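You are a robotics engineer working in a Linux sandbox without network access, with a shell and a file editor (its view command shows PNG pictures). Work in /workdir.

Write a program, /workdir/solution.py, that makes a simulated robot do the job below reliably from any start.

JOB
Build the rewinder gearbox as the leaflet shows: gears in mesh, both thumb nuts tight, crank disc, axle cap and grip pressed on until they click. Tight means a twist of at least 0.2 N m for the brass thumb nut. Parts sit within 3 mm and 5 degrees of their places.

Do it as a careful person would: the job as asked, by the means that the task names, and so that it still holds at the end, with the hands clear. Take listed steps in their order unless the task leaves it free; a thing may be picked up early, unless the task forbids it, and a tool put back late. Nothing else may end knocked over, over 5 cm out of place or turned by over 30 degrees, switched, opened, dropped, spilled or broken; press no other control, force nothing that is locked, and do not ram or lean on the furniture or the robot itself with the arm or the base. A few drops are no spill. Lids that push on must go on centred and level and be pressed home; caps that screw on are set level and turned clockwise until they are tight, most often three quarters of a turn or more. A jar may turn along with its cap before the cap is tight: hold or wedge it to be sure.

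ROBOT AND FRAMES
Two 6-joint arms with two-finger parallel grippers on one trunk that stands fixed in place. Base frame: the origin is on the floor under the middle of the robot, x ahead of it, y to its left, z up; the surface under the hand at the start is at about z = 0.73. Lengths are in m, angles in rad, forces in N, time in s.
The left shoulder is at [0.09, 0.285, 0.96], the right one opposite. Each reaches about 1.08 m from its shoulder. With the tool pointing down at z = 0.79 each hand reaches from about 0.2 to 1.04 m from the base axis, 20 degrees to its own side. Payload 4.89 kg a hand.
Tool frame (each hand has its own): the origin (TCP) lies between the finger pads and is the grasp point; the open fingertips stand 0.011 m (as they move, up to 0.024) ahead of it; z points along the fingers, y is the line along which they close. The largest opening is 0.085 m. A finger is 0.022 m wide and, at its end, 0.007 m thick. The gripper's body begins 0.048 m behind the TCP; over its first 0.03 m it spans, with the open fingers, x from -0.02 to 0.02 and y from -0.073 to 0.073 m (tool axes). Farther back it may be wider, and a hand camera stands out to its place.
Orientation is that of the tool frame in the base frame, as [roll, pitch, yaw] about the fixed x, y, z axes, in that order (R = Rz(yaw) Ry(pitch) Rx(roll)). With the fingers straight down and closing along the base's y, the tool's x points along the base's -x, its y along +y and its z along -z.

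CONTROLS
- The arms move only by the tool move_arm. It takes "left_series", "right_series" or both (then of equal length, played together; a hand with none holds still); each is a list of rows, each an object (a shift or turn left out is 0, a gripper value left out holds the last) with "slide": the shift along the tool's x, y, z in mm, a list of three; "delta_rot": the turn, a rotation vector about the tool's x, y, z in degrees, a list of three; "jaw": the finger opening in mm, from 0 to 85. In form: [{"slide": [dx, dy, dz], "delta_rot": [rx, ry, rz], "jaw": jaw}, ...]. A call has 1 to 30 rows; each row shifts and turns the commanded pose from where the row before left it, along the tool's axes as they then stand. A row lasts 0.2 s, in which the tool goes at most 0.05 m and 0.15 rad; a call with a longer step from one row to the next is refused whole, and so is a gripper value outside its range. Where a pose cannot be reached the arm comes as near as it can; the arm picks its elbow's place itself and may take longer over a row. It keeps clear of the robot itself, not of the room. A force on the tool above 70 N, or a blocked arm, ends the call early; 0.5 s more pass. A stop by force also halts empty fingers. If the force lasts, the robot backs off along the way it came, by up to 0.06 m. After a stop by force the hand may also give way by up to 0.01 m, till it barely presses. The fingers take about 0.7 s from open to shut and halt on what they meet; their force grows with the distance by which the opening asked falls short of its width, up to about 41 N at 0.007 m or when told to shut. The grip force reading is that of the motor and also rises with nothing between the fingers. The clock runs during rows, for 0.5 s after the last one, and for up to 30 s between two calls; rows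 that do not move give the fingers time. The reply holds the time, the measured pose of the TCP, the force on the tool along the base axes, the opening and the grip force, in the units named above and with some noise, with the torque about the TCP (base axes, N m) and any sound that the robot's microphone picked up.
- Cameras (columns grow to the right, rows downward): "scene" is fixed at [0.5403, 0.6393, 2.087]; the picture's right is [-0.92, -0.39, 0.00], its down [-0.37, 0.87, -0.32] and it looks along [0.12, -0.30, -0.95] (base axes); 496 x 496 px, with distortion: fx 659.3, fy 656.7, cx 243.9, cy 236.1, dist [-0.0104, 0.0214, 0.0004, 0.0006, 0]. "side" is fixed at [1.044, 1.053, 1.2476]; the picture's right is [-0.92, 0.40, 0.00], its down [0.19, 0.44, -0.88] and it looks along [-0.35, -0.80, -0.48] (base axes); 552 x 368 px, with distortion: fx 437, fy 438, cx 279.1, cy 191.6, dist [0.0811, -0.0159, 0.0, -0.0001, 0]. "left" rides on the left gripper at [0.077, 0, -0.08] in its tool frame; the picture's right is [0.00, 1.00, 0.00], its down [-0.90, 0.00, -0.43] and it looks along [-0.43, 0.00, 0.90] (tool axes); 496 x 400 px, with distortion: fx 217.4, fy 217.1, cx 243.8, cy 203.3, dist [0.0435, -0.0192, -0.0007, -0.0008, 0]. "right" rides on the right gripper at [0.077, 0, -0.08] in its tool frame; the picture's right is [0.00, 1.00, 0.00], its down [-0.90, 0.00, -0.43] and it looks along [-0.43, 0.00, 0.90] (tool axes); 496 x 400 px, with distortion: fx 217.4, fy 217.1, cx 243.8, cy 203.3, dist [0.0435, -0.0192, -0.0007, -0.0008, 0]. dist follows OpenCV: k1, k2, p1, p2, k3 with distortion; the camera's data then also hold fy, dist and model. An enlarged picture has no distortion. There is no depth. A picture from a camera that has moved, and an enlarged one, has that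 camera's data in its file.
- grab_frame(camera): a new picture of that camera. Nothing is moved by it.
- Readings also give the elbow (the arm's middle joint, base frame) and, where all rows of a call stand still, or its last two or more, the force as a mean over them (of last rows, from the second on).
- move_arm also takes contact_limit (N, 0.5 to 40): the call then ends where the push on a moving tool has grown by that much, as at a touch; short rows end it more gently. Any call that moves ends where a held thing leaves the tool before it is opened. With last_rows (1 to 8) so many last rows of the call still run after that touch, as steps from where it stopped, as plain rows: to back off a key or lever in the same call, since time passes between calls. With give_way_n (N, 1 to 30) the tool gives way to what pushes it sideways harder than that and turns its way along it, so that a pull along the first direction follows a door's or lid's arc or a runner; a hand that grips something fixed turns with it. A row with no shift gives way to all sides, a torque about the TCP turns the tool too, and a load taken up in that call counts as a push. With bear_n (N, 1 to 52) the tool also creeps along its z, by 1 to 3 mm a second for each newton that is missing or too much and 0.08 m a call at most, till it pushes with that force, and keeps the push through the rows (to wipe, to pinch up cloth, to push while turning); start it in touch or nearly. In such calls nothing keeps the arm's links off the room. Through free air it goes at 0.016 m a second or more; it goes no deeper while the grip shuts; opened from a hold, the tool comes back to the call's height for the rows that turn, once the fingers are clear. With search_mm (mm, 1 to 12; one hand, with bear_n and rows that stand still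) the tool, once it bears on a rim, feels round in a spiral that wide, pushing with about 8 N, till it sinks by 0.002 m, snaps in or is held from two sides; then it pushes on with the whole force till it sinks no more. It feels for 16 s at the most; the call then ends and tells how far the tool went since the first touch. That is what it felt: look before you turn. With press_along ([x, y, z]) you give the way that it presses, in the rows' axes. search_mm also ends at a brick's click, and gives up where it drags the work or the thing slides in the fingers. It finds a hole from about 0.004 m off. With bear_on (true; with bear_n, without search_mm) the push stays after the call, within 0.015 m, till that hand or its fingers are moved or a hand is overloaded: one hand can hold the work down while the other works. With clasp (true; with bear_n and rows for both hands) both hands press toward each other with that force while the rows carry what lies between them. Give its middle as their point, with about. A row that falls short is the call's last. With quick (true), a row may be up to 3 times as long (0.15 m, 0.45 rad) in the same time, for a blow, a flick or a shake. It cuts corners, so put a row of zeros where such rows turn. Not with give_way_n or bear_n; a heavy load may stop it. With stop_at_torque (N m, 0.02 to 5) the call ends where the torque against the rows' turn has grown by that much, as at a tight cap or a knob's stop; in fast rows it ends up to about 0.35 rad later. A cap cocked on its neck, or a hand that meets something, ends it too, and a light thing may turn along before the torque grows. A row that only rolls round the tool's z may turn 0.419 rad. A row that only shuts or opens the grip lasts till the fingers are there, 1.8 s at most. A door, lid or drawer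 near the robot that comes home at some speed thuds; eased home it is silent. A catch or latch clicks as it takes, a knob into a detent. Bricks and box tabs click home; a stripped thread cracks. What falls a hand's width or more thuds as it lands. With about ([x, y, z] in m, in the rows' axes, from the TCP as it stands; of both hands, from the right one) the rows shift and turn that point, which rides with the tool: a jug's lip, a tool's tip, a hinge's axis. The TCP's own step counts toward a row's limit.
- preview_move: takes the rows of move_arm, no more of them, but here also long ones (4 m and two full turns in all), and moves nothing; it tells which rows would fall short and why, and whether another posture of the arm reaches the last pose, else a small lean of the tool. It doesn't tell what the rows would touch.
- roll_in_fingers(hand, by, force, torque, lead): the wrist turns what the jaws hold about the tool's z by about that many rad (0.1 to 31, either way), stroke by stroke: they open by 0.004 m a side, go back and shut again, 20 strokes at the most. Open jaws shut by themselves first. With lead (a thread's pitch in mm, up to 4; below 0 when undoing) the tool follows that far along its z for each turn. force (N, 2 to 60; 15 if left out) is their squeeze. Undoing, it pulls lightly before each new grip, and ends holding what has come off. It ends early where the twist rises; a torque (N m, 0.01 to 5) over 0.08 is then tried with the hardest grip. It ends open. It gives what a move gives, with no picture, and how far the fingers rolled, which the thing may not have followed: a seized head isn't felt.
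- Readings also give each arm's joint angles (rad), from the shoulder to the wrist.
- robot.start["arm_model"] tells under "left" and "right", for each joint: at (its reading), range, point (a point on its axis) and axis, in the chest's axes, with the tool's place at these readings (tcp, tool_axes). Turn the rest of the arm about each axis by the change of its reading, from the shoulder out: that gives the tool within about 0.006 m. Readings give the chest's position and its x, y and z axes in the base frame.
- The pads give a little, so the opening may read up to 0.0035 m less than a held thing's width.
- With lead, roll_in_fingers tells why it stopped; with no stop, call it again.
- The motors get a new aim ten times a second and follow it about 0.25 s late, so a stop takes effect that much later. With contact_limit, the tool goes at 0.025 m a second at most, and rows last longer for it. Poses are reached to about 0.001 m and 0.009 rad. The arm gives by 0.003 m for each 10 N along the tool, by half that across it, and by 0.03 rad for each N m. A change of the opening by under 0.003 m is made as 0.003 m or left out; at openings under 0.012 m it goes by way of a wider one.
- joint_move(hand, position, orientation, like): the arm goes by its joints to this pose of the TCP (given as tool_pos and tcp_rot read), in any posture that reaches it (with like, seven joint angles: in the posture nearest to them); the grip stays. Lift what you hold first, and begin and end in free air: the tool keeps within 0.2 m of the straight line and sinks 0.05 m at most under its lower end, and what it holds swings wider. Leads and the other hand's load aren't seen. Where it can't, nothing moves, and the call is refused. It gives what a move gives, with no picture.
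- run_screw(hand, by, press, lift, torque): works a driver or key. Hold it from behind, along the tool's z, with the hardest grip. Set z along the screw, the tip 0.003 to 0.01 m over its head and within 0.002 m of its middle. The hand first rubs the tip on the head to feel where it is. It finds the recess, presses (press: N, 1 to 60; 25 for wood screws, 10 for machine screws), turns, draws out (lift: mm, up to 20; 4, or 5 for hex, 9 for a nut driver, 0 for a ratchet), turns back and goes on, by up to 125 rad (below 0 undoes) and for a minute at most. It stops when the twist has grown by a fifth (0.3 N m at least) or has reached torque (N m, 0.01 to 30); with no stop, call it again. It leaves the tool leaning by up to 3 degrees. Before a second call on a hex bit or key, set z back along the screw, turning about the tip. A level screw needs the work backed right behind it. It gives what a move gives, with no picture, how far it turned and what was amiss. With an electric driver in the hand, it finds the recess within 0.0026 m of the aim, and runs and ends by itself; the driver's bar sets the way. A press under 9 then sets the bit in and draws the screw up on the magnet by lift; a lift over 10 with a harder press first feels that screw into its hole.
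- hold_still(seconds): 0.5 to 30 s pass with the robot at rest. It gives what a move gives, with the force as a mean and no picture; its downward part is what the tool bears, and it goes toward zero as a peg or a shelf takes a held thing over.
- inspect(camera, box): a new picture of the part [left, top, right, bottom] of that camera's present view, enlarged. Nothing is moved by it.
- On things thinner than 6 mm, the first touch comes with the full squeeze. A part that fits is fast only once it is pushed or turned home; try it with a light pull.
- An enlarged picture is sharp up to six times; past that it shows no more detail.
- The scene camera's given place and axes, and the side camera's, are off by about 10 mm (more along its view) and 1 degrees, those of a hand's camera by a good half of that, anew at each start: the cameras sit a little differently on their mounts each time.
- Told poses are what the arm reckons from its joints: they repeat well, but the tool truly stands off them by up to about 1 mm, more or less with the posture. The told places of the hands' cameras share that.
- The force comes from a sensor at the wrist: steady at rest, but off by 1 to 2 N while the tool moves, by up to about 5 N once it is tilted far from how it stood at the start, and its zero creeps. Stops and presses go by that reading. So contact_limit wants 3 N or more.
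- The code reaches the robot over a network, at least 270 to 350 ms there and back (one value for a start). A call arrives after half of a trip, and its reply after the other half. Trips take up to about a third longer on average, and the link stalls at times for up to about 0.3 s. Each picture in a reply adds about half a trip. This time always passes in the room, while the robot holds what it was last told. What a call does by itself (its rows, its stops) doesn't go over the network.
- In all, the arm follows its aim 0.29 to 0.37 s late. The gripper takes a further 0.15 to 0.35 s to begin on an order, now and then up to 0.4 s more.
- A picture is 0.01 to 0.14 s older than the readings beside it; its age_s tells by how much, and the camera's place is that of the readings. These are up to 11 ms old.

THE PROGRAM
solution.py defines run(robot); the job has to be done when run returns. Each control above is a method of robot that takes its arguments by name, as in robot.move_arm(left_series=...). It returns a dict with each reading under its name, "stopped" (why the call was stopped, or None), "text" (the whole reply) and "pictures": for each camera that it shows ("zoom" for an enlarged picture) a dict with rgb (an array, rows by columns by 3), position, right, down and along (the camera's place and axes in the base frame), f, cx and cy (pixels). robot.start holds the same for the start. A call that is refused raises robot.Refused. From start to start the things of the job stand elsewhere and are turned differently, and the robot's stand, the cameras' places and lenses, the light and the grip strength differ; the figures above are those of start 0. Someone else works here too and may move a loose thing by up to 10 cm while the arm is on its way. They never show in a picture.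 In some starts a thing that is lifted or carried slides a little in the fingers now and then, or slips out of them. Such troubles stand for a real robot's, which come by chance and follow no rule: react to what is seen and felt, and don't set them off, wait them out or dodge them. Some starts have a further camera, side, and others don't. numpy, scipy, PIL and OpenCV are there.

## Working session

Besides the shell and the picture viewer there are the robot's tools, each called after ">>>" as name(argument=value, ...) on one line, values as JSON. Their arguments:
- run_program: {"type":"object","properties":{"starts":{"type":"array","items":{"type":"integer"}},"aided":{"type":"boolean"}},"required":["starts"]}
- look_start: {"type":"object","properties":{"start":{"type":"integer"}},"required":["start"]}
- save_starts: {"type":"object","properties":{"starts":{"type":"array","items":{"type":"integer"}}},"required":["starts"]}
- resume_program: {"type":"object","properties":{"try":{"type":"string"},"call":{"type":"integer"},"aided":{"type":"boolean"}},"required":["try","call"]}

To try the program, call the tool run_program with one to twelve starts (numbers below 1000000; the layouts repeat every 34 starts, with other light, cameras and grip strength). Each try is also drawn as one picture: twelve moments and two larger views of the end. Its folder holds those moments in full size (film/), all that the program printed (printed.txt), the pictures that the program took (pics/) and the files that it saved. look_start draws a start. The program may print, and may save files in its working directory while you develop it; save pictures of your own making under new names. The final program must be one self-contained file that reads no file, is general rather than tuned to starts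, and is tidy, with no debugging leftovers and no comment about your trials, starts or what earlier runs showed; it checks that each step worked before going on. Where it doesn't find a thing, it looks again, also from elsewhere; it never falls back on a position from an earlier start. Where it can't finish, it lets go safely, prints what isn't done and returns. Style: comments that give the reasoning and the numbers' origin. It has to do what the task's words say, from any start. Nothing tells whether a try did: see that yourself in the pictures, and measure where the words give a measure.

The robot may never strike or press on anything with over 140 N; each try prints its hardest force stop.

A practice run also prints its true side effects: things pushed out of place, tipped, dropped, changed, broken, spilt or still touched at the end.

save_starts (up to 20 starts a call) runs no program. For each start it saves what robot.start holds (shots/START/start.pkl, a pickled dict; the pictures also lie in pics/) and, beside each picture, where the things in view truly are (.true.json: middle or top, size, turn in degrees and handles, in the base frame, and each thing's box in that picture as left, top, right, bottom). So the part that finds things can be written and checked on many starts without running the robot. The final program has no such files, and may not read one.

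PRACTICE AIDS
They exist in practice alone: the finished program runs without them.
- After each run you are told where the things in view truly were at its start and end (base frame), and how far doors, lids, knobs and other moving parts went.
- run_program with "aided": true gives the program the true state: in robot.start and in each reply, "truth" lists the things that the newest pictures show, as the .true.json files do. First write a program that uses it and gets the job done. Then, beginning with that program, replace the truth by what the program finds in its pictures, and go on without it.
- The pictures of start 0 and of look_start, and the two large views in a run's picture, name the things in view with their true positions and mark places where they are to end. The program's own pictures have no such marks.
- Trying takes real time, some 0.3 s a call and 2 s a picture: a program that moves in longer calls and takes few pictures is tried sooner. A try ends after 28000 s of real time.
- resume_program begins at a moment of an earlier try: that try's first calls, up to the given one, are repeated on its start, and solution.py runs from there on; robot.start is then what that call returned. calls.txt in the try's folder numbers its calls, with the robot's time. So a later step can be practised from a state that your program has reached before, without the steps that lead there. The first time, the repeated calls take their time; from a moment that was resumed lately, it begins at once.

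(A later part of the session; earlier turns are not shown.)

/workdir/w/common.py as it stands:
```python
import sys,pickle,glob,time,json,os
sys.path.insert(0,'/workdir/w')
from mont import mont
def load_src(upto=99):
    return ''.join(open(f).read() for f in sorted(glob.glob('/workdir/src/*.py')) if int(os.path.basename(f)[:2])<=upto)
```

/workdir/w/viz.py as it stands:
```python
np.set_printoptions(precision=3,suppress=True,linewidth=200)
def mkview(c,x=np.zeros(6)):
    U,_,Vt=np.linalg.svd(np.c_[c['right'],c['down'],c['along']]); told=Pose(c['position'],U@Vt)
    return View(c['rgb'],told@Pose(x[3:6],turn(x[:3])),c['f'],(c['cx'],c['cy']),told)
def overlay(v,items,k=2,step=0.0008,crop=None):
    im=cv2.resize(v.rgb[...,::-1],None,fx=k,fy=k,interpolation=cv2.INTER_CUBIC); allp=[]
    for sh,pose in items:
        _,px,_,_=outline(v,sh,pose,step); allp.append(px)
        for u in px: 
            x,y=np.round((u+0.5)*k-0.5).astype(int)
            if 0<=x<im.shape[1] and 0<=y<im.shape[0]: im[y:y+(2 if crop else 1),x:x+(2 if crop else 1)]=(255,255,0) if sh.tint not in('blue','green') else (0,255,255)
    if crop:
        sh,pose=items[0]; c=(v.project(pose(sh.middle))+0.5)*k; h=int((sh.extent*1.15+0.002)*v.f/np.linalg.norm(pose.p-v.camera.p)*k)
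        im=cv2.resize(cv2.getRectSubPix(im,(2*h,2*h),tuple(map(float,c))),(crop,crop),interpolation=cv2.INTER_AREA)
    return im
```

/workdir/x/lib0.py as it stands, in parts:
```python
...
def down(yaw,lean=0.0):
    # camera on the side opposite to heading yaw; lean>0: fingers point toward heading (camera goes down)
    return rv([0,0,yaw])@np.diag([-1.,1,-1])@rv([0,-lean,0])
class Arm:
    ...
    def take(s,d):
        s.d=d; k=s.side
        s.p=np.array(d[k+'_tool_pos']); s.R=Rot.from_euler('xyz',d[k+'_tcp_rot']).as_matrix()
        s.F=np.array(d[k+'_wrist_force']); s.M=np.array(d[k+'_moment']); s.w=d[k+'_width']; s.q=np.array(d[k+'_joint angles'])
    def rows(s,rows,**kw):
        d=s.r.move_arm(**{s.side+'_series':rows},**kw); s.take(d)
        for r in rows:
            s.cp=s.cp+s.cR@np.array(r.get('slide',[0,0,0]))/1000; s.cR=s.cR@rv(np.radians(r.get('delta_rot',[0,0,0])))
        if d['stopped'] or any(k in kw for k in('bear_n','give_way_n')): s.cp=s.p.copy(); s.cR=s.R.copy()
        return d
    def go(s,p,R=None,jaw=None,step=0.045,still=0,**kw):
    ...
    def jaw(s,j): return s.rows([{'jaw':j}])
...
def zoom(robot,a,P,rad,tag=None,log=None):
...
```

View /workdir/start0/pics/000_scene.png

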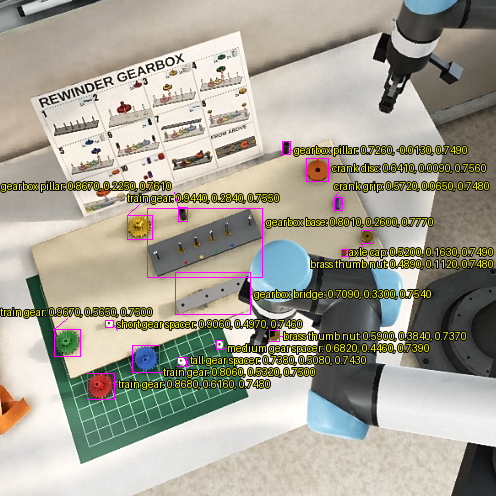

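View /workdir/w/scenes0.png

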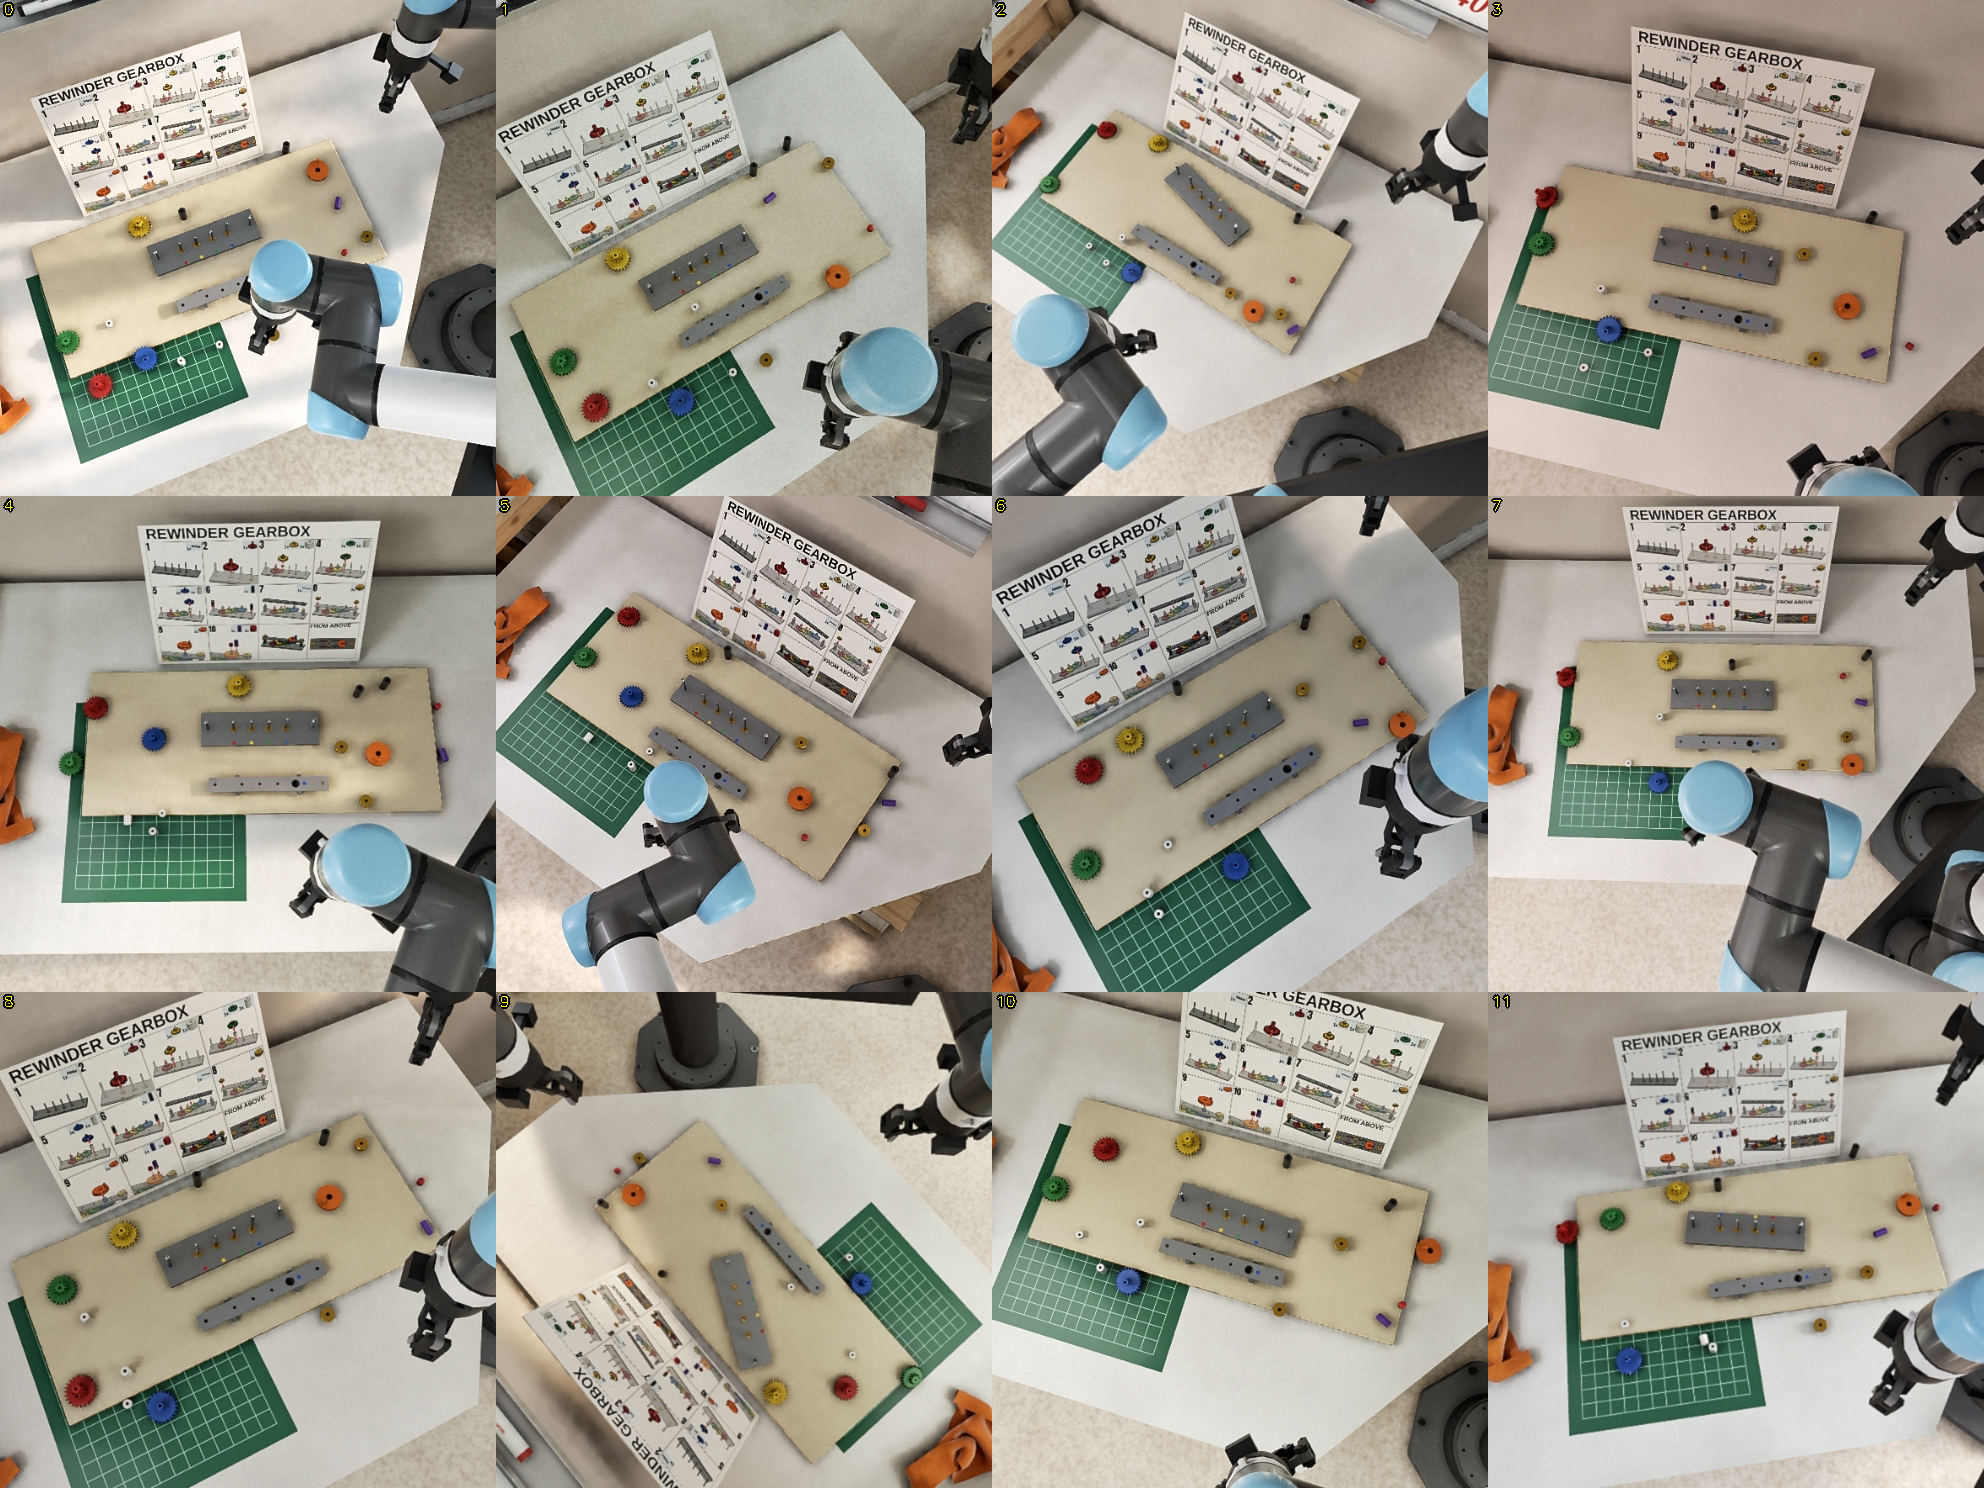

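```bash
cd /workdir; cat w/tab.py w/a4.py w/a5.py; python3 -c "
import json
for t in json.load(open('shots/0/pics/000_scene.true.json'))['things']: print(t)
"
```

```text
import json,glob,pickle,numpy as np
for s in range(34):
    T={}
    th=json.load(open(f'shots/{s}/pics/000_scene.true.json'))['things']
    d=pickle.load(open(f'shots/{s}/start.pkl','rb'))
    b=th[0]
    out=[]
    for t in th:
        if t['tilt']>1: out.append(f"{t['name']}({t['size'][2]}):{t['tilt']}")
    print(s,len(th),b['centre'],b['yaw'],b['foot_top_z'],'bridge',[ (t['yaw'],t['foot_top_z']) for t in th if t['name']=='gearbox bridge'],d['chest position'],list(d['pictures']),'\n    ',out)
import sys; sys.path.insert(0,'x'); sys.path.insert(0,'w')
from lib0 import *
from scipy.optimize import least_squares
log=pickle.load(open('runs/006_start33/log.pkl','rb'))
A=[];Bv=[]
for l in log:
    c=l['cam']; Rc=np.c_[c['right'],c['down'],c['along']]
    A.append(l['R'].T@(c['position']-l['p'])); Bv.append(lg(CR.T@l['R'].T@Rc))
print(np.mean(A,0)*1000,np.std(A,0)*1000,np.mean(Bv,0)*1000,np.std(Bv,0)*1000)
B=np.array([0.801,0.33,0.748]); ex=np.array([-1,-1,0])/2**.5; ey=np.array([1,-1,0])/2**.5
obs=[]
for l in log:
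    if l['tag'] not in('base','pins'): continue
    c=l['cam']; im=c['rgb'].astype(np.float32); r,g,b=im.transpose(2,0,1)
    for k,s in enumerate([r-np.maximum(g,b),np.minimum(r,g)-b,g-np.maximum(r,b),b-np.maximum(r,g)]):
        u=proj(c,B+ex*(-0.052+0.035*k)-0.028*ey)[0]; z=(B-c['position'])@c['along']; R=int(0.011*c['f']/z)
        x0,y0=int(u[0])-R,int(u[1])-R
        if x0<0 or y0<0 or x0+2*R>495 or y0+2*R>393: continue
        p=s[y0:y0+2*R,x0:x0+2*R]; t=p.max()*0.5
        n,lb,st,ce=cv2.connectedComponentsWithStats((p>t).astype(np.uint8)); j=1+st[1:,4].argmax()
        if st[j,4]<0.3*np.pi*(0.0035*c['f']/z)**2 or st[j,4]>1.5*np.pi*(0.0035*c['f']/z)**2: continue
        m=cv2.dilate((lb==j).astype(np.uint8),np.ones((5,5)))*np.clip(p-0.5*t,0,t); yy,xx=np.mgrid[:2*R,:2*R]
        obs.append((c,k,np.array([x0+(m*xx).sum()/m.sum(),y0+(m*yy).sum()/m.sum()])))
print(len(obs))
def cc(c,x):
    Rc=np.c_[c['right'],c['down'],c['along']]; R2=Rc@rv(x[:3]); d=dict(c); d.update(position=c['position']+Rc@x[3:6],right=R2[:,0],down=R2[:,1],along=R2[:,2]); return d
def res(x):
    out=[]
    for c,k,uv in obs:
        d=cc(c,x); P=x[6+3*k:9+3*k]; out.append((proj(d,P)[0]-uv)*((P-d['position'])@d['along'])/c['f']*1000)
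    return np.ravel(out)
x0=np.r_[np.zeros(6),np.ravel([B+ex*(-0.052+0.035*k)-0.028*ey for k in range(4)])]
s=least_squares(res,x0,loss='soft_l1',f_scale=0.2,x_scale=0.01)
print(s.x[:6]*1000); P=s.x[6:].reshape(4,3); print((P-B)@np.c_[ex,ey,[0,0,1]]*1000); r=res(s.x).reshape(-1,2); print(r.std(0)); print(np.round(r,2).reshape(-1)[:96].reshape(-1,8))
J=s.jac; print(np.sqrt(np.diag(np.linalg.inv(J.T@J)))[:9]*r.std()*1000)
np.save('w/he33.npy',s.x)
from common import *
exec(load_src(30)); exec(open('w/viz.py').read())
log=pickle.load(open('runs/006_start33/log.pkl','rb')); he=np.load('w/he33.npy')
V=[mkview(l['cam'],he) for l in log if isinstance(l['tag'],str)]
D=he[6:].reshape(4,3); ex=unit(D[3]-D[0]); ex[2]=0; R=turn(UP*bearing(ex))
pose=Pose(D.mean(0)+R@[0,0.029,-0.007],R)
X=(np.arange(4)-1.5)*34.5
def meas(V,pose,mk,x0,name,reaches=(1.5,1,0.6,0.4,0.3)):
    x=np.array(x0,float)
    for reach in reaches:
        M=[edge_matches(v,mk(x),pose,reach*MM,0.0005) for v in V]
        # numeric derivative through regenerated edges with the same sample count
        rows=[];err=[];W=[]
        sh=mk(x)
        for v,(pts,px,nr,w,_) in zip(V,M):
            if len(pts)==0: continue
            e=misfit(v,pose,pts,px,nr); J=[]
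            from scipy.spatial import cKDTree
            for i in range(len(x)):
                x2=x.copy(); x2[i]+=0.01
                p2,_=mk(x2).edges(pose.local(v.camera.p),0.0005)
                d,j=cKDTree(p2).query(pts); J.append(np.where(d<0.0003,(misfit(v,pose,p2[j],px,nr)-e)/0.01,0))
            rows.append(np.array(J).T); err.append(e); W.append(w/(1+(e/(0.5*reach*MM))**2)**2)
        J=np.clip(np.vstack(rows)*1000,-3,3); e=np.concatenate(err)*1000; w=np.concatenate(W)
        x-=np.linalg.solve(J.T@(J*w[:,None])+0.01*np.eye(len(x)),J.T@(e*w))
    print(name,np.round(x,2),'w %.2f rms %.3f'%(w.mean(),np.sqrt((w*e*e).sum()/w.sum())))
    return x
if __name__=='__main__':
    for k in range(4):
        meas(V,pose,lambda x:Shape('grey',rings=[x],bulk=[(0,0,1,-9,-8)]),[X[k],-29,3.3,7],'dot')
    for k in range(4):
        meas(V,pose,lambda x:Shape('grey',drums=[(x[0],x[1],x[2],x[3],x[4]),(x[0],x[1],x[5],x[4],x[6])]),[X[k],0,7,7,8,2.5,54 if k<3 else 69],'pin',(2,1.5,1.5,1,0.6,0.4,0.3))
    for s in(-1,1):
        meas(V,pose,lambda x:Shape('grey',drums=[(x[0],x[1],x[2],7,x[3])]),[s*104,0,3,61],'stud',(3,2,1.5,1,0.6,0.4,0.3))
    meas(V,pose,lambda x:Shape('grey',boxes=[x]),[0,0,118,35,2,7],'plate',(2,1.5,1,0.6,0.4,0.3))
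    sh=Shape('grey',boxes=[(0,0,118,35,2,7)],drums=[(x,0,7,7,8) for x in X]+[(x,0,2.5,8,54 if x<40 else 69) for x in X]+[(x,0,3,7,61) for x in(-104,104)],rings=[(x,-29,3.3,7) for x in X])
    mont([overlay(V[i],[(sh,pose)]) for i in (12,15,16,18)],2,1,'w/m.png')
{'name': 'gearbox base', 'centre': [0.801, 0.26, 0.777], 'size': [0.236, 0.07, 0.07], 'yaw': -135.0, 'tilt': 0, 'foot_top_z': [0.742, 0.812], 'box': [147, 208, 262, 277]}
{'name': 'train gear', 'centre': [0.868, 0.616, 0.748], 'size': [0.051, 0.051, 0.036], 'yaw': 15.0, 'tilt': 0, 'foot_top_z': [0.73, 0.766], 'box': [87, 373, 114, 399]}
{'name': 'short gear spacer', 'centre': [0.906, 0.497, 0.746], 'size': [0.014, 0.014, 0.009], 'yaw': 178.0, 'tilt': 0, 'foot_top_z': [0.742, 0.751], 'box': [105, 320, 113, 327]}
{'name': 'train gear', 'centre': [0.944, 0.284, 0.755], 'size': [0.051, 0.051, 0.027], 'yaw': 76.0, 'tilt': 0, 'foot_top_z': [0.742, 0.769], 'box': [127, 215, 152, 239]}
{'name': 'medium gear spacer', 'centre': [0.682, 0.446, 0.739], 'size': [0.014, 0.014, 0.018], 'yaw': 109.0, 'tilt': 0, 'foot_top_z': [0.73, 0.748], 'box': [216, 340, 223, 349]}
{'name': 'train gear', 'centre': [0.967, 0.565, 0.75], 'size': [0.051, 0.051, 0.017], 'yaw': 115.0, 'tilt': 0, 'foot_top_z': [0.742, 0.759], 'box': [54, 329, 80, 356]}
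{'name': 'tall gear spacer', 'centre': [0.738, 0.508, 0.743], 'size': [0.014, 0.014, 0.027], 'yaw': -7.0, 'tilt': 0, 'foot_top_z': [0.73, 0.757], 'box': [177, 357, 186, 366]}
{'name': 'train gear', 'centre': [0.806, 0.532, 0.75], 'size': [0.051, 0.051, 0.027], 'yaw': 125.0, 'tilt': 17, 'foot_top_z': [0.729, 0.772], 'box': [132, 345, 159, 372]}
{'name': 'gearbox pillar', 'centre': [0.867, 0.225, 0.761], 'size': [0.016, 0.016, 0.038], 'yaw': 96.0, 'tilt': 0, 'foot_top_z': [0.742, 0.78], 'box': [178, 207, 187, 221]}
{'name': 'gearbox pillar', 'centre': [0.726, -0.013, 0.749], 'size': [0.016, 0.016, 0.038], 'yaw': 159.0, 'tilt': 0, 'foot_top_z': [0.73, 0.768], 'box': [282, 141, 290, 154]}
{'name': 'gearbox bridge', 'centre': [0.709, 0.33, 0.754], 'size': [0.232, 0.028, 0.006], 'yaw': -135.0, 'tilt': 0, 'foot_top_z': [0.751, 0.757], 'box': [175, 272, 250, 314]}
{'name': 'brass thumb nut', 'centre': [0.59, 0.384, 0.737], 'size': [0.025, 0.025, 0.013], 'yaw': -44.0, 'tilt': 0, 'foot_top_z': [0.73, 0.743], 'box': [269, 330, 279, 341]}
{'name': 'brass thumb nut', 'centre': [0.489, 0.112, 0.748], 'size': [0.025, 0.025, 0.013], 'yaw': 8.0, 'tilt': 0, 'foot_top_z': [0.742, 0.755], 'box': [361, 230, 373, 243]}
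{'name': 'crank disc', 'centre': [0.641, 0.009, 0.756], 'size': [0.048, 0.048, 0.028], 'yaw': -64.0, 'tilt': 0, 'foot_top_z': [0.742, 0.77], 'box': [306, 158, 328, 181]}
{'name': 'axle cap', 'centre': [0.52, 0.163, 0.749], 'size': [0.013, 0.013, 0.013], 'yaw': 117.0, 'tilt': 0, 'foot_top_z': [0.742, 0.755], 'box': [341, 249, 348, 256]}
{'name': 'crank grip', 'centre': [0.572, 0.065, 0.748], 'size': [0.013, 0.013, 0.027], 'yaw': 13.0, 'tilt': 90, 'foot_top_z': [0.741, 0.756], 'box': [334, 197, 342, 210]}
```

```bash
cd /workdir; python3 - <<'E'
import json,numpy as np
N='base red s9 yel s18 grn s27 blu p1 p2 brg n1 n2 disc cap grip'.split()
for s in range(34):
    T=json.load(open(f'shots/{s}/pics/000_scene.true.json'))['things']
    if len(T)!=16: print(s,len(T)); continue
    d=[np.hypot(t['centre'][0]-.06,t['centre'][1]-.42) for t in T]
    print(s,T[0]['centre'][:2],T[0]['yaw'],'|',' '.join(f"{n}:{t['tilt']}" for n,t in zip(N,T) if t['tilt']>2 and n!='grip'),'| far',' '.join(f"{n}:{x:.2f}" for n,x in zip(N,d) if x>0.9))
E
sed -n 1,200p runs/006_start33/calls.txt | head -20; ls runs/006_start33
```

```text
0 [0.801, 0.26] -135.0 | blu:17 | far grn:0.92
1 [0.907, 0.083] -135.0 |  | far base:0.91 red:0.96 yel:1.06 grn:1.05 p1:0.97 p2:0.98 grip:0.91
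2 [0.785, 0.27] 30.0 | p2:90 | far red:0.98 yel:0.91
3 [0.801, 0.33] -135.0 | red:20 blu:20 cap:90 | far red:1.04 grn:0.96
4 [0.766, 0.295] -135.0 | s18:90 | far red:0.98 grn:0.95
5 [0.801, 0.33] -135.0 | s18:90 n2:23 | far red:1.02 grn:0.95
6 [0.73, 0.33] -135.0 |  | far 
7 [0.73, 0.33] -135.0 | red:15 | far red:0.97
8 [0.766, 0.366] -135.0 |  | far grn:0.95
9 [0.877, 0.215] -160.0 | grn:24 blu:14 | far red:0.96 yel:0.98 grn:0.94
10 [0.771, 0.41] -138.0 | blu:14 disc:15 | far red:0.96 grn:0.96
11 [0.742, 0.34] 33.0 | red:16 s18:90 | far red:0.98 grn:0.91
12 [0.798, 0.359] -134.0 |  | far red:1.02 grn:0.95
13 [0.837, 0.224] -135.0 |  | far red:1.00 grn:0.94
14 [0.766, 0.295] -135.0 | blu:21 | far grn:0.94
15 [0.73, 0.401] -135.0 | grn:22 | far grn:0.97
16 [0.773, 0.301] -135.0 | s9:180 grn:15 | far red:1.00
17 [0.801, 0.26] -135.0 | s9:180 grn:22 | far yel:0.95 p1:0.91
18 [0.766, 0.366] -135.0 | red:14 s18:90 | far red:0.95 grn:0.92
19 [0.801, 0.26] -135.0 | s18:90 n1:56 | far red:1.01 yel:0.95 grn:0.95
20 [0.875, 0.218] 19.0 |  | far red:0.98 yel:0.98 grn:0.92
21 [0.73, 0.33] -135.0 | red:25 s9:90 | far 
22 [0.837, 0.224] -135.0 | n2:55 | far red:1.05 yel:0.97
23 [0.871, 0.205] 64.0 | red:21 grn:28 | far red:1.03 yel:0.97 blu:0.93
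24 [0.73, 0.401] -135.0 | p2:90 | far red:0.99
25 [0.801, 0.26] -135.0 |  | far red:1.01 yel:0.96 grn:0.92
26 [0.73, 0.337] -136.0 | s18:90 n2:30 | far red:0.96
27 [0.73, 0.33] -135.0 | red:22 grn:23 disc:28 cap:180 | far red:0.96
28 [0.73, 0.33] -135.0 | grn:28 n2:180 | far grn:0.96
29 [0.801, 0.26] -135.0 |  | far red:0.98 yel:0.93 grn:0.91
30 [0.742, 0.385] -123.0 |  | far red:0.97
31 [0.837, 0.295] -135.0 |  | far red:1.02 yel:0.98 grn:1.03 p1:0.92
32 [0.766, 0.366] -135.0 | grn:14 | far red:0.97 grn:0.95
33 [0.801, 0.33] -135.0 | red:20 s27:90 n2:24 | far red:0.97 grn:0.97
1 3.2 s move_arm
2 6.1 s move_arm
3 6.5 s inspect
4 10.0 s move_arm
5 10.4 s inspect
6 13.9 s move_arm
7 14.3 s inspect
8 16.5 s move_arm
9 16.9 s inspect
10 20.5 s move_arm
11 20.9 s inspect
12 24.5 s move_arm
13 24.9 s inspect
14 27.7 s move_arm
15 28.1 s inspect
16 31.7 s move_arm
17 32.1 s inspect
18 35.6 s move_arm
19 36.0 s inspect
20 38.1 s move_arm
calls.txt
film
film.png
log.pkl
pics
printed.txt
solution.py
```

```bash
cd /workdir; cat > x/e1.py <<'E'
def tip(w): return (11-43.4+np.sqrt(57.15**2-(w/2-5.3)**2))/1000
def say(tag,a,d,full=False):
    print(tag,'t%.0f'%d['clock'],'p',a.p*1000,'F',a.F,'M',a.M,'w %.1f g %.0f'%(a.w*1000,d[a.side+'_grasp_force']),'stop',d['stopped'])
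    if full: print('   TEXT',[l for l in d['text'].split('\n') if not l.startswith(('left_','right_','chest','clock','truth'))])
def run(robot):
    a=Arm(robot); r=Arm(robot,'right')
    r.go([0.35,-0.45,1.05])
    T=robot.start['truth']; B=np.array(T[0]['centre']); B[2]=0.742
    ex=np.array([-1,-1,0])/2**.5
    X=(np.arange(4)-1.5)*0.0345
    R=down(np.pi/4)
    def pick(i,w,zoff,R=R):
        t=T[i]; P=np.array(t['centre']); P[2]=t['foot_top_z'][0]
        z=P[2]+zoff+tip(w)
        a.go([*a.cp[:2],0.9]); a.go([*P[:2],0.9],R,jaw=min(85,w+20)); a.go([*P[:2],z],still=1)
        d=a.jaw(max(0,w-8)); say('grasp %d'%i,a,d,i==1)
        a.go([*P[:2],0.9]); return zoff+tip(w)
    def put(x,top,seat,h,w,stop=0,R=R):
        P=B+ex*x; a.go([*P[:2],0.9],R); d=a.go([*P[:2],B[2]+top+h+0.004],still=2); say(' above',a,d)
        d=a.go([*P[:2],B[2]+top+h-0.008],step=0.002,contact_limit=5); say(' enter',a,d,bool(d['stopped']))
        if d['stopped']:
            d=a.rows([{'slide':[0,0,0]}]*2,bear_n=6,search_mm=4); say(' search',a,d,True)
        if a.cp[2]>B[2]+seat+h+stop:
            d=a.go([*a.cp[:2],B[2]+seat+h+stop],step=0.004,contact_limit=6); say(' down',a,d,bool(d['stopped']))
        print('   left to go %.1f'%((a.p[2]-B[2]-seat-h)*1000))
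        if d['stopped'] and a.p[2]-B[2]-seat-h>0.003+stop:
            R0=a.cR.copy()
            for k in (4,-8,8):
                d=a.rows([{'delta_rot':[0,0,k/2]}]*2+[{'slide':[0,0,0]}]*2,bear_n=4); say(' twist',a,d,True)
            print('   left to go %.1f'%((a.p[2]-B[2]-seat-h)*1000))
    def rel(w):
        d=a.jaw(w+8); say(' open',a,d,True); a.go([*a.cp[:2],0.88])
        z=zoom(robot,a,a.p*[1,1,0]+[0,0,0.78],0.06)
    for i,w,x,top,seat,zo,stop in ((1,51,X[0],.055,.009,.0015,0),(2,14,X[1],.055,.009,.002,.007),(3,51,X[1],.055,.018,.0015,0),(4,14,X[2],.055,.009,.006,.012),(5,51,X[2],.055,.027,.0015,0),(6,14,X[3],.07,.009,.015,.012),(7,51,X[3],.07,.036,.0015,0),(8,16,-.10375,.062,.008,.02,0),(9,16,.10375,.062,.008,.02,0)):
        h=pick(i,w,zo); put(x,top,seat,h,w,stop); rel(w)
    Rb=down(np.radians(T[10]['yaw'])+np.pi)
    h=pick(10,28,-0.002,Rb); put(0,.07,.046,h,28); rel(28)
    for i,x in((11,-.10375),(12,.10375)):
        h=pick(i,24.5,.004); put(x,.062,.052,h,24.5)
        for k in range(3):
            d=robot.roll_in_fingers(hand='left',by=25,force=15,torque=0.3,lead=1.0); a.take(d); a.cp=a.p.copy(); a.cR=a.R.copy(); say(' roll',a,d,True)
            zoom(robot,a,a.p,0.04)
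            if d['stopped']: break
        a.go([*a.cp[:2],0.88])
E
cat x/lib0.py x/e1.py > solution.py
```

```text
(no output)
```

>>> run_program(starts=[6], aided=true)

```text
start 6: the program ran to its end; ended at 580 s after 171 calls; force stops 1, the hardest at 70 N; side effects: none; picture: runs/007_start6/film.png
truly, at the start (base frame, m): gearbox base middle [0.73, 0.33, 0.777], turned -135.0 degrees; train gear middle [0.946, 0.44, 0.76], turned -12.0 degrees; short gear spacer middle [0.776, 0.537, 0.746], turned 14.0 degrees; train gear middle [0.89, 0.369, 0.755], turned -148.0 degrees; medium gear spacer middle [0.763, 0.65, 0.739], turned 47.0 degrees; train gear middle [0.903, 0.599, 0.75], turned -25.0 degrees; tall gear spacer middle [0.787, 0.622, 0.755], turned 19.0 degrees; train gear middle [0.655, 0.547, 0.743], turned 89.0 degrees; gearbox pillar middle [0.828, 0.257, 0.761], turned 154.0 degrees; gearbox pillar middle [0.622, 0.07, 0.761], turned -113.0 degrees; gearbox bridge middle [0.639, 0.401, 0.754], turned -135.0 degrees; brass thumb nut middle [0.602, 0.206, 0.748], turned -99.0 degrees; brass thumb nut middle [0.513, 0.086, 0.748], turned -13.0 degrees; crank disc middle [0.411, 0.235, 0.756], turned -66.0 degrees; axle cap middle [0.463, 0.114, 0.749], turned -139.0 degrees; crank grip middle [0.486, 0.247, 0.748], turned -157.0 degrees
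truly, at the end (base frame, m): gearbox base middle [0.697, 0.291, 0.777], turned -150.0 degrees; train gear middle [0.742, 0.316, 0.769], turned -45.0 degrees; short gear spacer middle [0.712, 0.299, 0.755], turned -4.0 degrees; train gear middle [0.712, 0.299, 0.773], turned -166.0 degrees; medium gear spacer middle [0.682, 0.282, 0.76], turned 33.0 degrees; train gear middle [0.682, 0.282, 0.778], turned -39.0 degrees; tall gear spacer middle [0.749, 0.532, 0.749], turned -47.0 degrees; train gear middle [0.655, 0.547, 0.743], turned 89.0 degrees; gearbox pillar middle [0.787, 0.342, 0.769], turned 137.0 degrees; gearbox pillar middle [0.606, 0.24, 0.769], turned -128.0 degrees; gearbox bridge middle [0.682, 0.239, 0.784], turned 121.0 degrees; brass thumb nut middle [0.697, 0.589, 0.737], turned -85.0 degrees; brass thumb nut middle [0.513, 0.086, 0.748], turned -13.0 degrees; crank disc middle [0.411, 0.236, 0.756], turned -66.0 degrees; axle cap middle [0.463, 0.114, 0.748], turned -139.0 degrees; crank grip middle [0.487, 0.246, 0.748], turned -70.0 degrees
): the force on the tool changed by as much as was asked; the commanded pose now lies on the row's line, as far along as the tool got"]
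 search t346 p [804.5 404.3 836.3] F [-1.9 -2.5  6.4] M [ 0.03  0.09 -0.02] w 24.4 g 41 stop None
   TEXT ["left joints allow a turn about the tool's z of: [3.665, -2.443]", 'the left tool went since the first touch: [0.0001, 0.001, -0.0003]']
 down t347 p [804.8 404.5 836.4] F [-0.5 -0.1  2.5] M [ 0.01 -0.06 -0.02] w 24.4 g 41 stop stopped in row 3 (left hand): the force on the tool changed by as much as was asked; the commanded pose now lies on the row's line, as far along as the tool got
   TEXT ["left joints allow a turn about the tool's z of: [3.665, -2.443]", "stopped in row 3 (left hand): the force on the tool changed by as much as was asked; the commanded pose now lies on the row's line, as far along as the tool got"]
   left to go 14.1
 twist t349 p [804.8 404.7 835.9] F [0.  0.  2.6] M [0.04 0.01 0.  ] w 24.4 g 41 stop None
   TEXT ["left joints allow a turn about the tool's z of: [3.491, -2.443]"]
 twist t351 p [805.2 404.9 836.1] F [0.4 0.6 3.6] M [-0.01  0.    0.01] w 24.4 g 41 stop None
   TEXT ["left joints allow a turn about the tool's z of: [3.665, -2.269]"]
 twist t353 p [805.3 404.8 836.1] F [ 0.2 -0.1  4. ] M [ 0.   -0.04  0.02] w 24.4 g 41 stop None
   TEXT ["left joints allow a turn about the tool's z of: [3.491, -2.443]"]
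   left to go 13.8
 roll t420 p [805.5 403.6 836.5] F [0.9 0.5 0.4] M [-0.07  0.11  0.  ] w 37.5 g 0 stop None
   TEXT ['fingers rolled: 18.85', 'strokes: 7']
 roll t486 p [805.6 404.4 835.3] F [0.3 0.  1.2] M [ 0.    0.04 -0.02] w 37.5 g 0 stop None
   TEXT ['fingers rolled: 15.708', 'strokes: 6']
 roll t552 p [803.8 403.5 835.9] F [0.1 0.  0.2] M [-0.01  0.01 -0.01] w 37.5 g 0 stop None
   TEXT ['fingers rolled: 15.708', 'strokes: 6']
grasp 12 t565 p [750.3 347.1 812.2] F [-0.5 -0.5  3.1] M [ 0.   -0.12  1.03] w 22.8 g 40 stop None
 above t572 p [536.9 114.4 837.2] F [0.2 0.1 0.8] M [-0.02  0.03  0.  ] w 16.8 g 0 stop None
 enter t574 p [536.6 114.6 825.1] F [ 0.  -0.1  0.4] M [ 0.01  0.   -0.04] w 16.8 g 0 stop None
 down t575 p [536.8 114.6 823.4] F [-0.2 -0.1  0.7] M [ 0.04 -0.03 -0.02] w 16.8 g 0 stop None
   left to go 1.1
 roll t578 p [536.8 114.6 823.5] F [0.2 0.1 0.9] M [ 0.    0.03 -0.02] w 0.0 g 34 stop the jaws are shut, and hold nothing
   TEXT ['stops so far: 1, the hardest at 70 N', 'fingers rolled: 0.0', 'strokes: 0', 'stopped: the jaws are shut, and hold nothing']
```

```bash
cd /workdir; grep -v "joints allow.*\]\"\]$" runs/007_start6/printed.txt | cut -c1-230 | sed 's/stopped in row.*changed by.*/CONTACT/' | head -90
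```

```text
grasp 1 t13 p [945.6 439.8 764.6] F [ 0.9 -0.7  0.2] M [0.11 0.11 0.01] w 51.5 g 41 stop None
 above t18 p [766.4 366.6 823.3] F [ 0.3 -0.7  0.5] M [0.09 0.04 0.  ] w 51.5 g 40 stop None
 enter t21 p [767.  366.5 811.4] F [ 0.7 -0.3  0.4] M [0.05 0.08 0.02] w 51.5 g 40 stop None
 down t24 p [766.8 366.6 777.8] F [ 0.9 -0.5  0.9] M [0.11 0.04 0.  ] w 51.5 g 39 stop CONTACT
   TEXT ["left joints allow a turn about the tool's z of: [3.665, -2.269]", "CONTACT
   left to go 4.2
 twist t26 p [766.9 366.7 777.7] F [2.7 0.1 5.2] M [0.07 0.02 0.02] w 51.5 g 39 stop None
 twist t28 p [766.7 366.6 777.7] F [0.4 0.3 3. ] M [-0.01  0.   -0.01] w 51.5 g 38 stop None
 twist t30 p [766.7 366.6 777.8] F [ 0.7 -0.2  3.8] M [0.08 0.05 0.  ] w 51.5 g 38 stop None
   left to go 4.2
 open t31 p [766.1 366.3 776. ] F [0.6 0.1 0.6] M [-0.03  0.08  0.02] w 59.6 g 0 stop None
grasp 2 t42 p [774.7 536.7 766.6] F [ 0.4 -0.5  0.7] M [0.07 0.05 0.01] w 13.6 g 30 stop None
 above t47 p [742.5 341.8 826.6] F [0.2 0.  0.4] M [0.   0.03 0.  ] w 13.6 g 30 stop None
 enter t50 p [742.4 341.8 814.1] F [ 0.2 -0.5  0.7] M [0.08 0.02 0.01] w 13.6 g 30 stop None
 down t52 p [742.3 341.7 783.8] F [-0.2  0.1  0.9] M [ 0.02 -0.01  0.01] w 13.6 g 30 stop None
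   left to go 6.1
 open t54 p [742.3 341.6 783.7] F [-0.2 -0.5  0.7] M [ 0.06 -0.02  0.02] w 22.1 g 0 stop None
grasp 3 t64 p [889.6 369.2 763.1] F [ 0.1 -0.2  0.7] M [0.01 0.02 0.01] w 51.3 g 42 stop None
 above t69 p [742.6 341.8 821.9] F [ 0.2 -0.9  0.5] M [0.12 0.01 0.  ] w 51.3 g 41 stop None
 enter t72 p [742.6 342.  816.2] F [ 0.   0.  -0.1] M [ 0.04 -0.03 -0.01] w 51.3 g 41 stop CONTACT
   TEXT ["left joints allow a turn about the tool's z of: [3.665, -2.269]", "CONTACT
 search t92 p [739.1 340.3 788. ] F [5.2 5.2 5.2] M [ 0.08 -0.04  0.  ] w 51.3 g 41 stop None
   TEXT ["left joints allow a turn about the tool's z of: [3.665, -2.269]", 'the left tool went since the first touch: [-0.0036, -0.0017, -0.0006]']
 down t93 p [739.  340.2 788.2] F [2.2 2.  1.1] M [ 0.04  0.08 -0.01] w 51.3 g 42 stop CONTACT
   TEXT ["left joints allow a turn about the tool's z of: [3.665, -2.269]", "CONTACT
   left to go 5.6
 twist t95 p [738.9 340.2 788.1] F [3.4 5.6 3.9] M [-0.07  0.08  0.  ] w 51.3 g 41 stop None
 twist t97 p [739.  340.  787.8] F [3.6 2.  3.4] M [ 0.09  0.   -0.04] w 51.3 g 41 stop None
 twist t99 p [739.1 340.2 787.1] F [3.5 2.4 3.7] M [ 0.05  0.   -0.02] w 51.3 g 41 stop None
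   left to go 4.5
 open t101 p [739.1 340.2 786.9] F [ 0.1 -0.4  0.3] M [ 0.06 -0.01 -0.02] w 59.1 g 0 stop None
grasp 4 t111 p [760.7 648.4 757.4] F [ 0.4 -0.6  0.4] M [0.11 0.03 0.02] w 14.0 g 28 stop None
 above t117 p [715.6 315.3 830.1] F [ 0.3 -0.1  0.9] M [0.02 0.06 0.01] w 14.0 g 28 stop None
 enter t119 p [715.6 315.2 824.5] F [ 0.  -0.3  1.9] M [ 0.04 -0.02  0.01] w 14.0 g 29 stop CONTACT
   TEXT ["left joints allow a turn about the tool's z of: [3.665, -2.269]", "CONTACT
 search t132 p [712.7 313.9 778.3] F [ 0.5 -0.1  1.6] M [0.03 0.02 0.01] w 14.0 g 28 stop stopped in row 2 (left hand): it sank and bears again, or is held from two sides; the commanded pose is now the measured one
   TEXT ["left joints allow a turn about the tool's z of: [3.665, -2.269]", 'the left tool went since the first touch: [-0.0033, -0.0014, -0.0459]', 'stopped in row 2 (left hand): it sank and bears again, or is held from two sides
   left to go -3.4
 open t134 p [712.6 313.9 778.3] F [ 0.2 -0.3  1. ] M [0.02 0.01 0.  ] w 22.1 g 0 stop None
grasp 5 t145 p [902.2 599.3 764.1] F [ 0.4 -0.6  1.2] M [0.1  0.05 0.  ] w 51.5 g 41 stop None
 above t151 p [717.3 318.  823.5] F [ 0.4 -0.2  0.5] M [ 0.03  0.05 -0.03] w 51.5 g 41 stop None
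 enter t153 p [717.6 318.1 823.1] F [ 0.2 -0.1  1. ] M [ 0.01 -0.04 -0.01] w 51.5 g 42 stop CONTACT
   TEXT ["left joints allow a turn about the tool's z of: [3.665, -2.269]", "CONTACT
 search t162 p [714.5 316.4 813.9] F [ 0.1 -0.7  1.1] M [ 0.15 -0.11 -0.03] w 51.5 g 41 stop stopped in row 2 (left hand): it sank and bears again, or is held from two sides; the commanded pose is now the measured one
   TEXT ["left joints allow a turn about the tool's z of: [3.665, -2.269]", 'the left tool went since the first touch: [-0.003, -0.0018, -0.0089]', 'stopped in row 2 (left hand): it sank and bears again, or is held from two sides;
 down t163 p [714.5 316.3 813.6] F [ 0.1 -1.3  1. ] M [ 0.19 -0.06 -0.04] w 51.5 g 41 stop CONTACT
   TEXT ["left joints allow a turn about the tool's z of: [3.665, -2.269]", "CONTACT
   left to go 22.0
 twist t165 p [714.5 316.2 813.3] F [-0.1  0.1  3.6] M [0.02 0.03 0.  ] w 51.5 g 42 stop None
 twist t167 p [714.4 316.2 813.3] F [0.1 0.5 3.3] M [-0.04  0.09  0.  ] w 51.5 g 42 stop None
 twist t169 p [714.4 316.  813.1] F [-0.5 -0.3  5.3] M [0.08 0.02 0.  ] w 51.5 g 42 stop None
   left to go 21.5
 open t171 p [714.4 316.  813.1] F [0.7 0.  0.5] M [0.02 0.08 0.  ] w 59.1 g 0 stop None
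grasp 6 t181 p [787.9 622.4 780.2] F [ 0.8 -0.6  0.2] M [0.08 0.09 0.01] w 14.0 g 42 stop None
 above t187 p [693.8 293.3 855.9] F [ 0.3 -0.5  0.4] M [ 0.08  0.01 -0.01] w 6.0 g 0 stop None
 enter t190 p [694.2 293.6 843.6] F [0.9 0.2 0.9] M [-0.02  0.11 -0.01] w 6.0 g 0 stop None
 down t191 p [693.8 293.3 835.1] F [ 0.5 -0.7  1.8] M [0.15 0.09 0.  ] w 6.0 g 0 stop CONTACT
   TEXT ["left joints allow a turn about the tool's z of: [3.84, -2.269]", "CONTACT
   left to go 44.4
 twist t193 p [693.7 293.2 834.8] F [-0.2 -0.3  3.6] M [ 0.07  0.02 -0.01] w 6.0 g 0 stop None
 twist t195 p [693.6 294.  834.8] F [ 0.3 -0.3  3.8] M [0.1  0.08 0.  ] w 6.0 g 1 stop None
 twist t197 p [693.  293.9 833.9] F [-0.4  0.2  2. ] M [0.06 0.05 0.  ] w 6.0 g 0 stop None
   left to go 43.2
 open t199 p [693.1 293.7 832.7] F [ 0.5 -0.9  1.4] M [ 0.13  0.06 -0.01] w 22.1 g 0 stop None
grasp 7 t208 p [661.8 541.5 762. ] F [ 10.6 -14.7  24.9] M [-0.89 -0.57  0.09] w 46.5 g 13 stop None
 above t216 p [693.7 292.7 838. ] F [0.3 0.1 0.8] M [-0.02  0.04  0.  ] w 43.2 g 0 stop None
 enter t219 p [693.8 293.  826. ] F [0.3 0.  0.5] M [-0.02  0.04  0.01] w 43.2 g 0 stop None
 down t221 p [694.2 293.1 800. ] F [ 0.2 -0.2  0.9] M [0.02 0.02 0.  ] w 43.2 g 0 stop None
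   left to go -0.6
 open t223 p [694.1 293.1 800. ] F [ 0.3 -0.1  0.7] M [0.02 0.05 0.01] w 59.1 g 0 stop None
grasp 8 t231 p [828.6 256.  787.1] F [ 0.4 -0.5  0.5] M [0.08 0.05 0.01] w 16.1 g 27 stop None
 above t237 p [804.  403.  852.6] F [ 0.4 -0.1  0.6] M [0.03 0.05 0.  ] w 16.1 g 27 stop None
 enter t239 p [804.  402.9 848. ] F [0.6 0.2 1.3] M [-0.01  0.08  0.  ] w 16.1 g 26 stop CONTACT
   TEXT ["left joints allow a turn about the tool's z of: [3.665, -2.443]", "CONTACT
 search t250 p [800.6 401.3 794.8] F [ 0.6 -0.1  2.2] M [ 0.04 -0.02  0.  ] w 16.1 g 27 stop stopped in row 2 (left hand): it sank and bears again, or is held from two sides; the commanded pose is now the measured one
   TEXT ["left joints allow a turn about the tool's z of: [3.665, -2.443]", 'the left tool went since the first touch: [-0.0034, -0.0018, -0.053]', 'stopped in row 2 (left hand): it sank and bears again, or is held from two sides;
 down t251 p [800.6 401.3 794.8] F [ 0.4 -0.4  1.8] M [0.05 0.03 0.  ] w 16.1 g 26 stop None
   left to go 0.1
 open t253 p [800.5 401.1 794. ] F [ 1.4 -0.3  0.8] M [0.04 0.18 0.01] w 24.8 g 0 stop None
grasp 9 t263 p [622.3  70.3 785.7] F [ 0.7 -0.2  0.6] M [0.04 0.09 0.01] w 16.1 g 30 stop None
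 above t268 p [656.7 257.  851.9] F [ 0.8 -0.2  0.4] M [ 0.02  0.07 -0.01] w 16.1 g 30 stop None
 enter t270 p [657.2 256.6 846.5] F [ 0.4 -0.2  1.2] M [0.04 0.02 0.01] w 16.1 g 30 stop CONTACT
   TEXT ["left joints allow a turn about the tool's z of: [3.84, -2.094]", "CONTACT
 search t283 p [653.  255.9 793.6] F [0.5 0.3 1.2] M [-0.01  0.   -0.03] w 16.1 g 30 stop stopped in row 2 (left hand): it sank and bears again, or is held from two sides; the commanded pose is now the measured one
   TEXT ["left joints allow a turn about the tool's z of: [3.84, -2.094]", 'the left tool went since the first touch: [-0.0041, -0.0011, -0.0528]', 'stopped in row 2 (left hand): it sank and bears again, or is held from two sides;
   left to go -1.1
 open t284 p [653.  255.9 793.6] F [ 0.2 -0.1  0.7] M [ 0.    0.02 -0.02] w 24.4 g 0 stop None
grasp 10 t294 p [639.2 401.  773.1] F [ 0.4 -0.1  0.7] M [0.   0.08 0.  ] w 28.1 g 41 stop None
 above t301 p [730.1 329.5 838.2] F [ 0.4 -0.7  0.7] M [ 0.11  0.04 -0.01] w 28.1 g 41 stop None
 enter t303 p [729.9 329.4 826.2] F [ 0.1 -0.3  0.8] M [0.05 0.01 0.  ] w 28.1 g 41 stop None
```

View /workdir/runs/007_start6/film.png

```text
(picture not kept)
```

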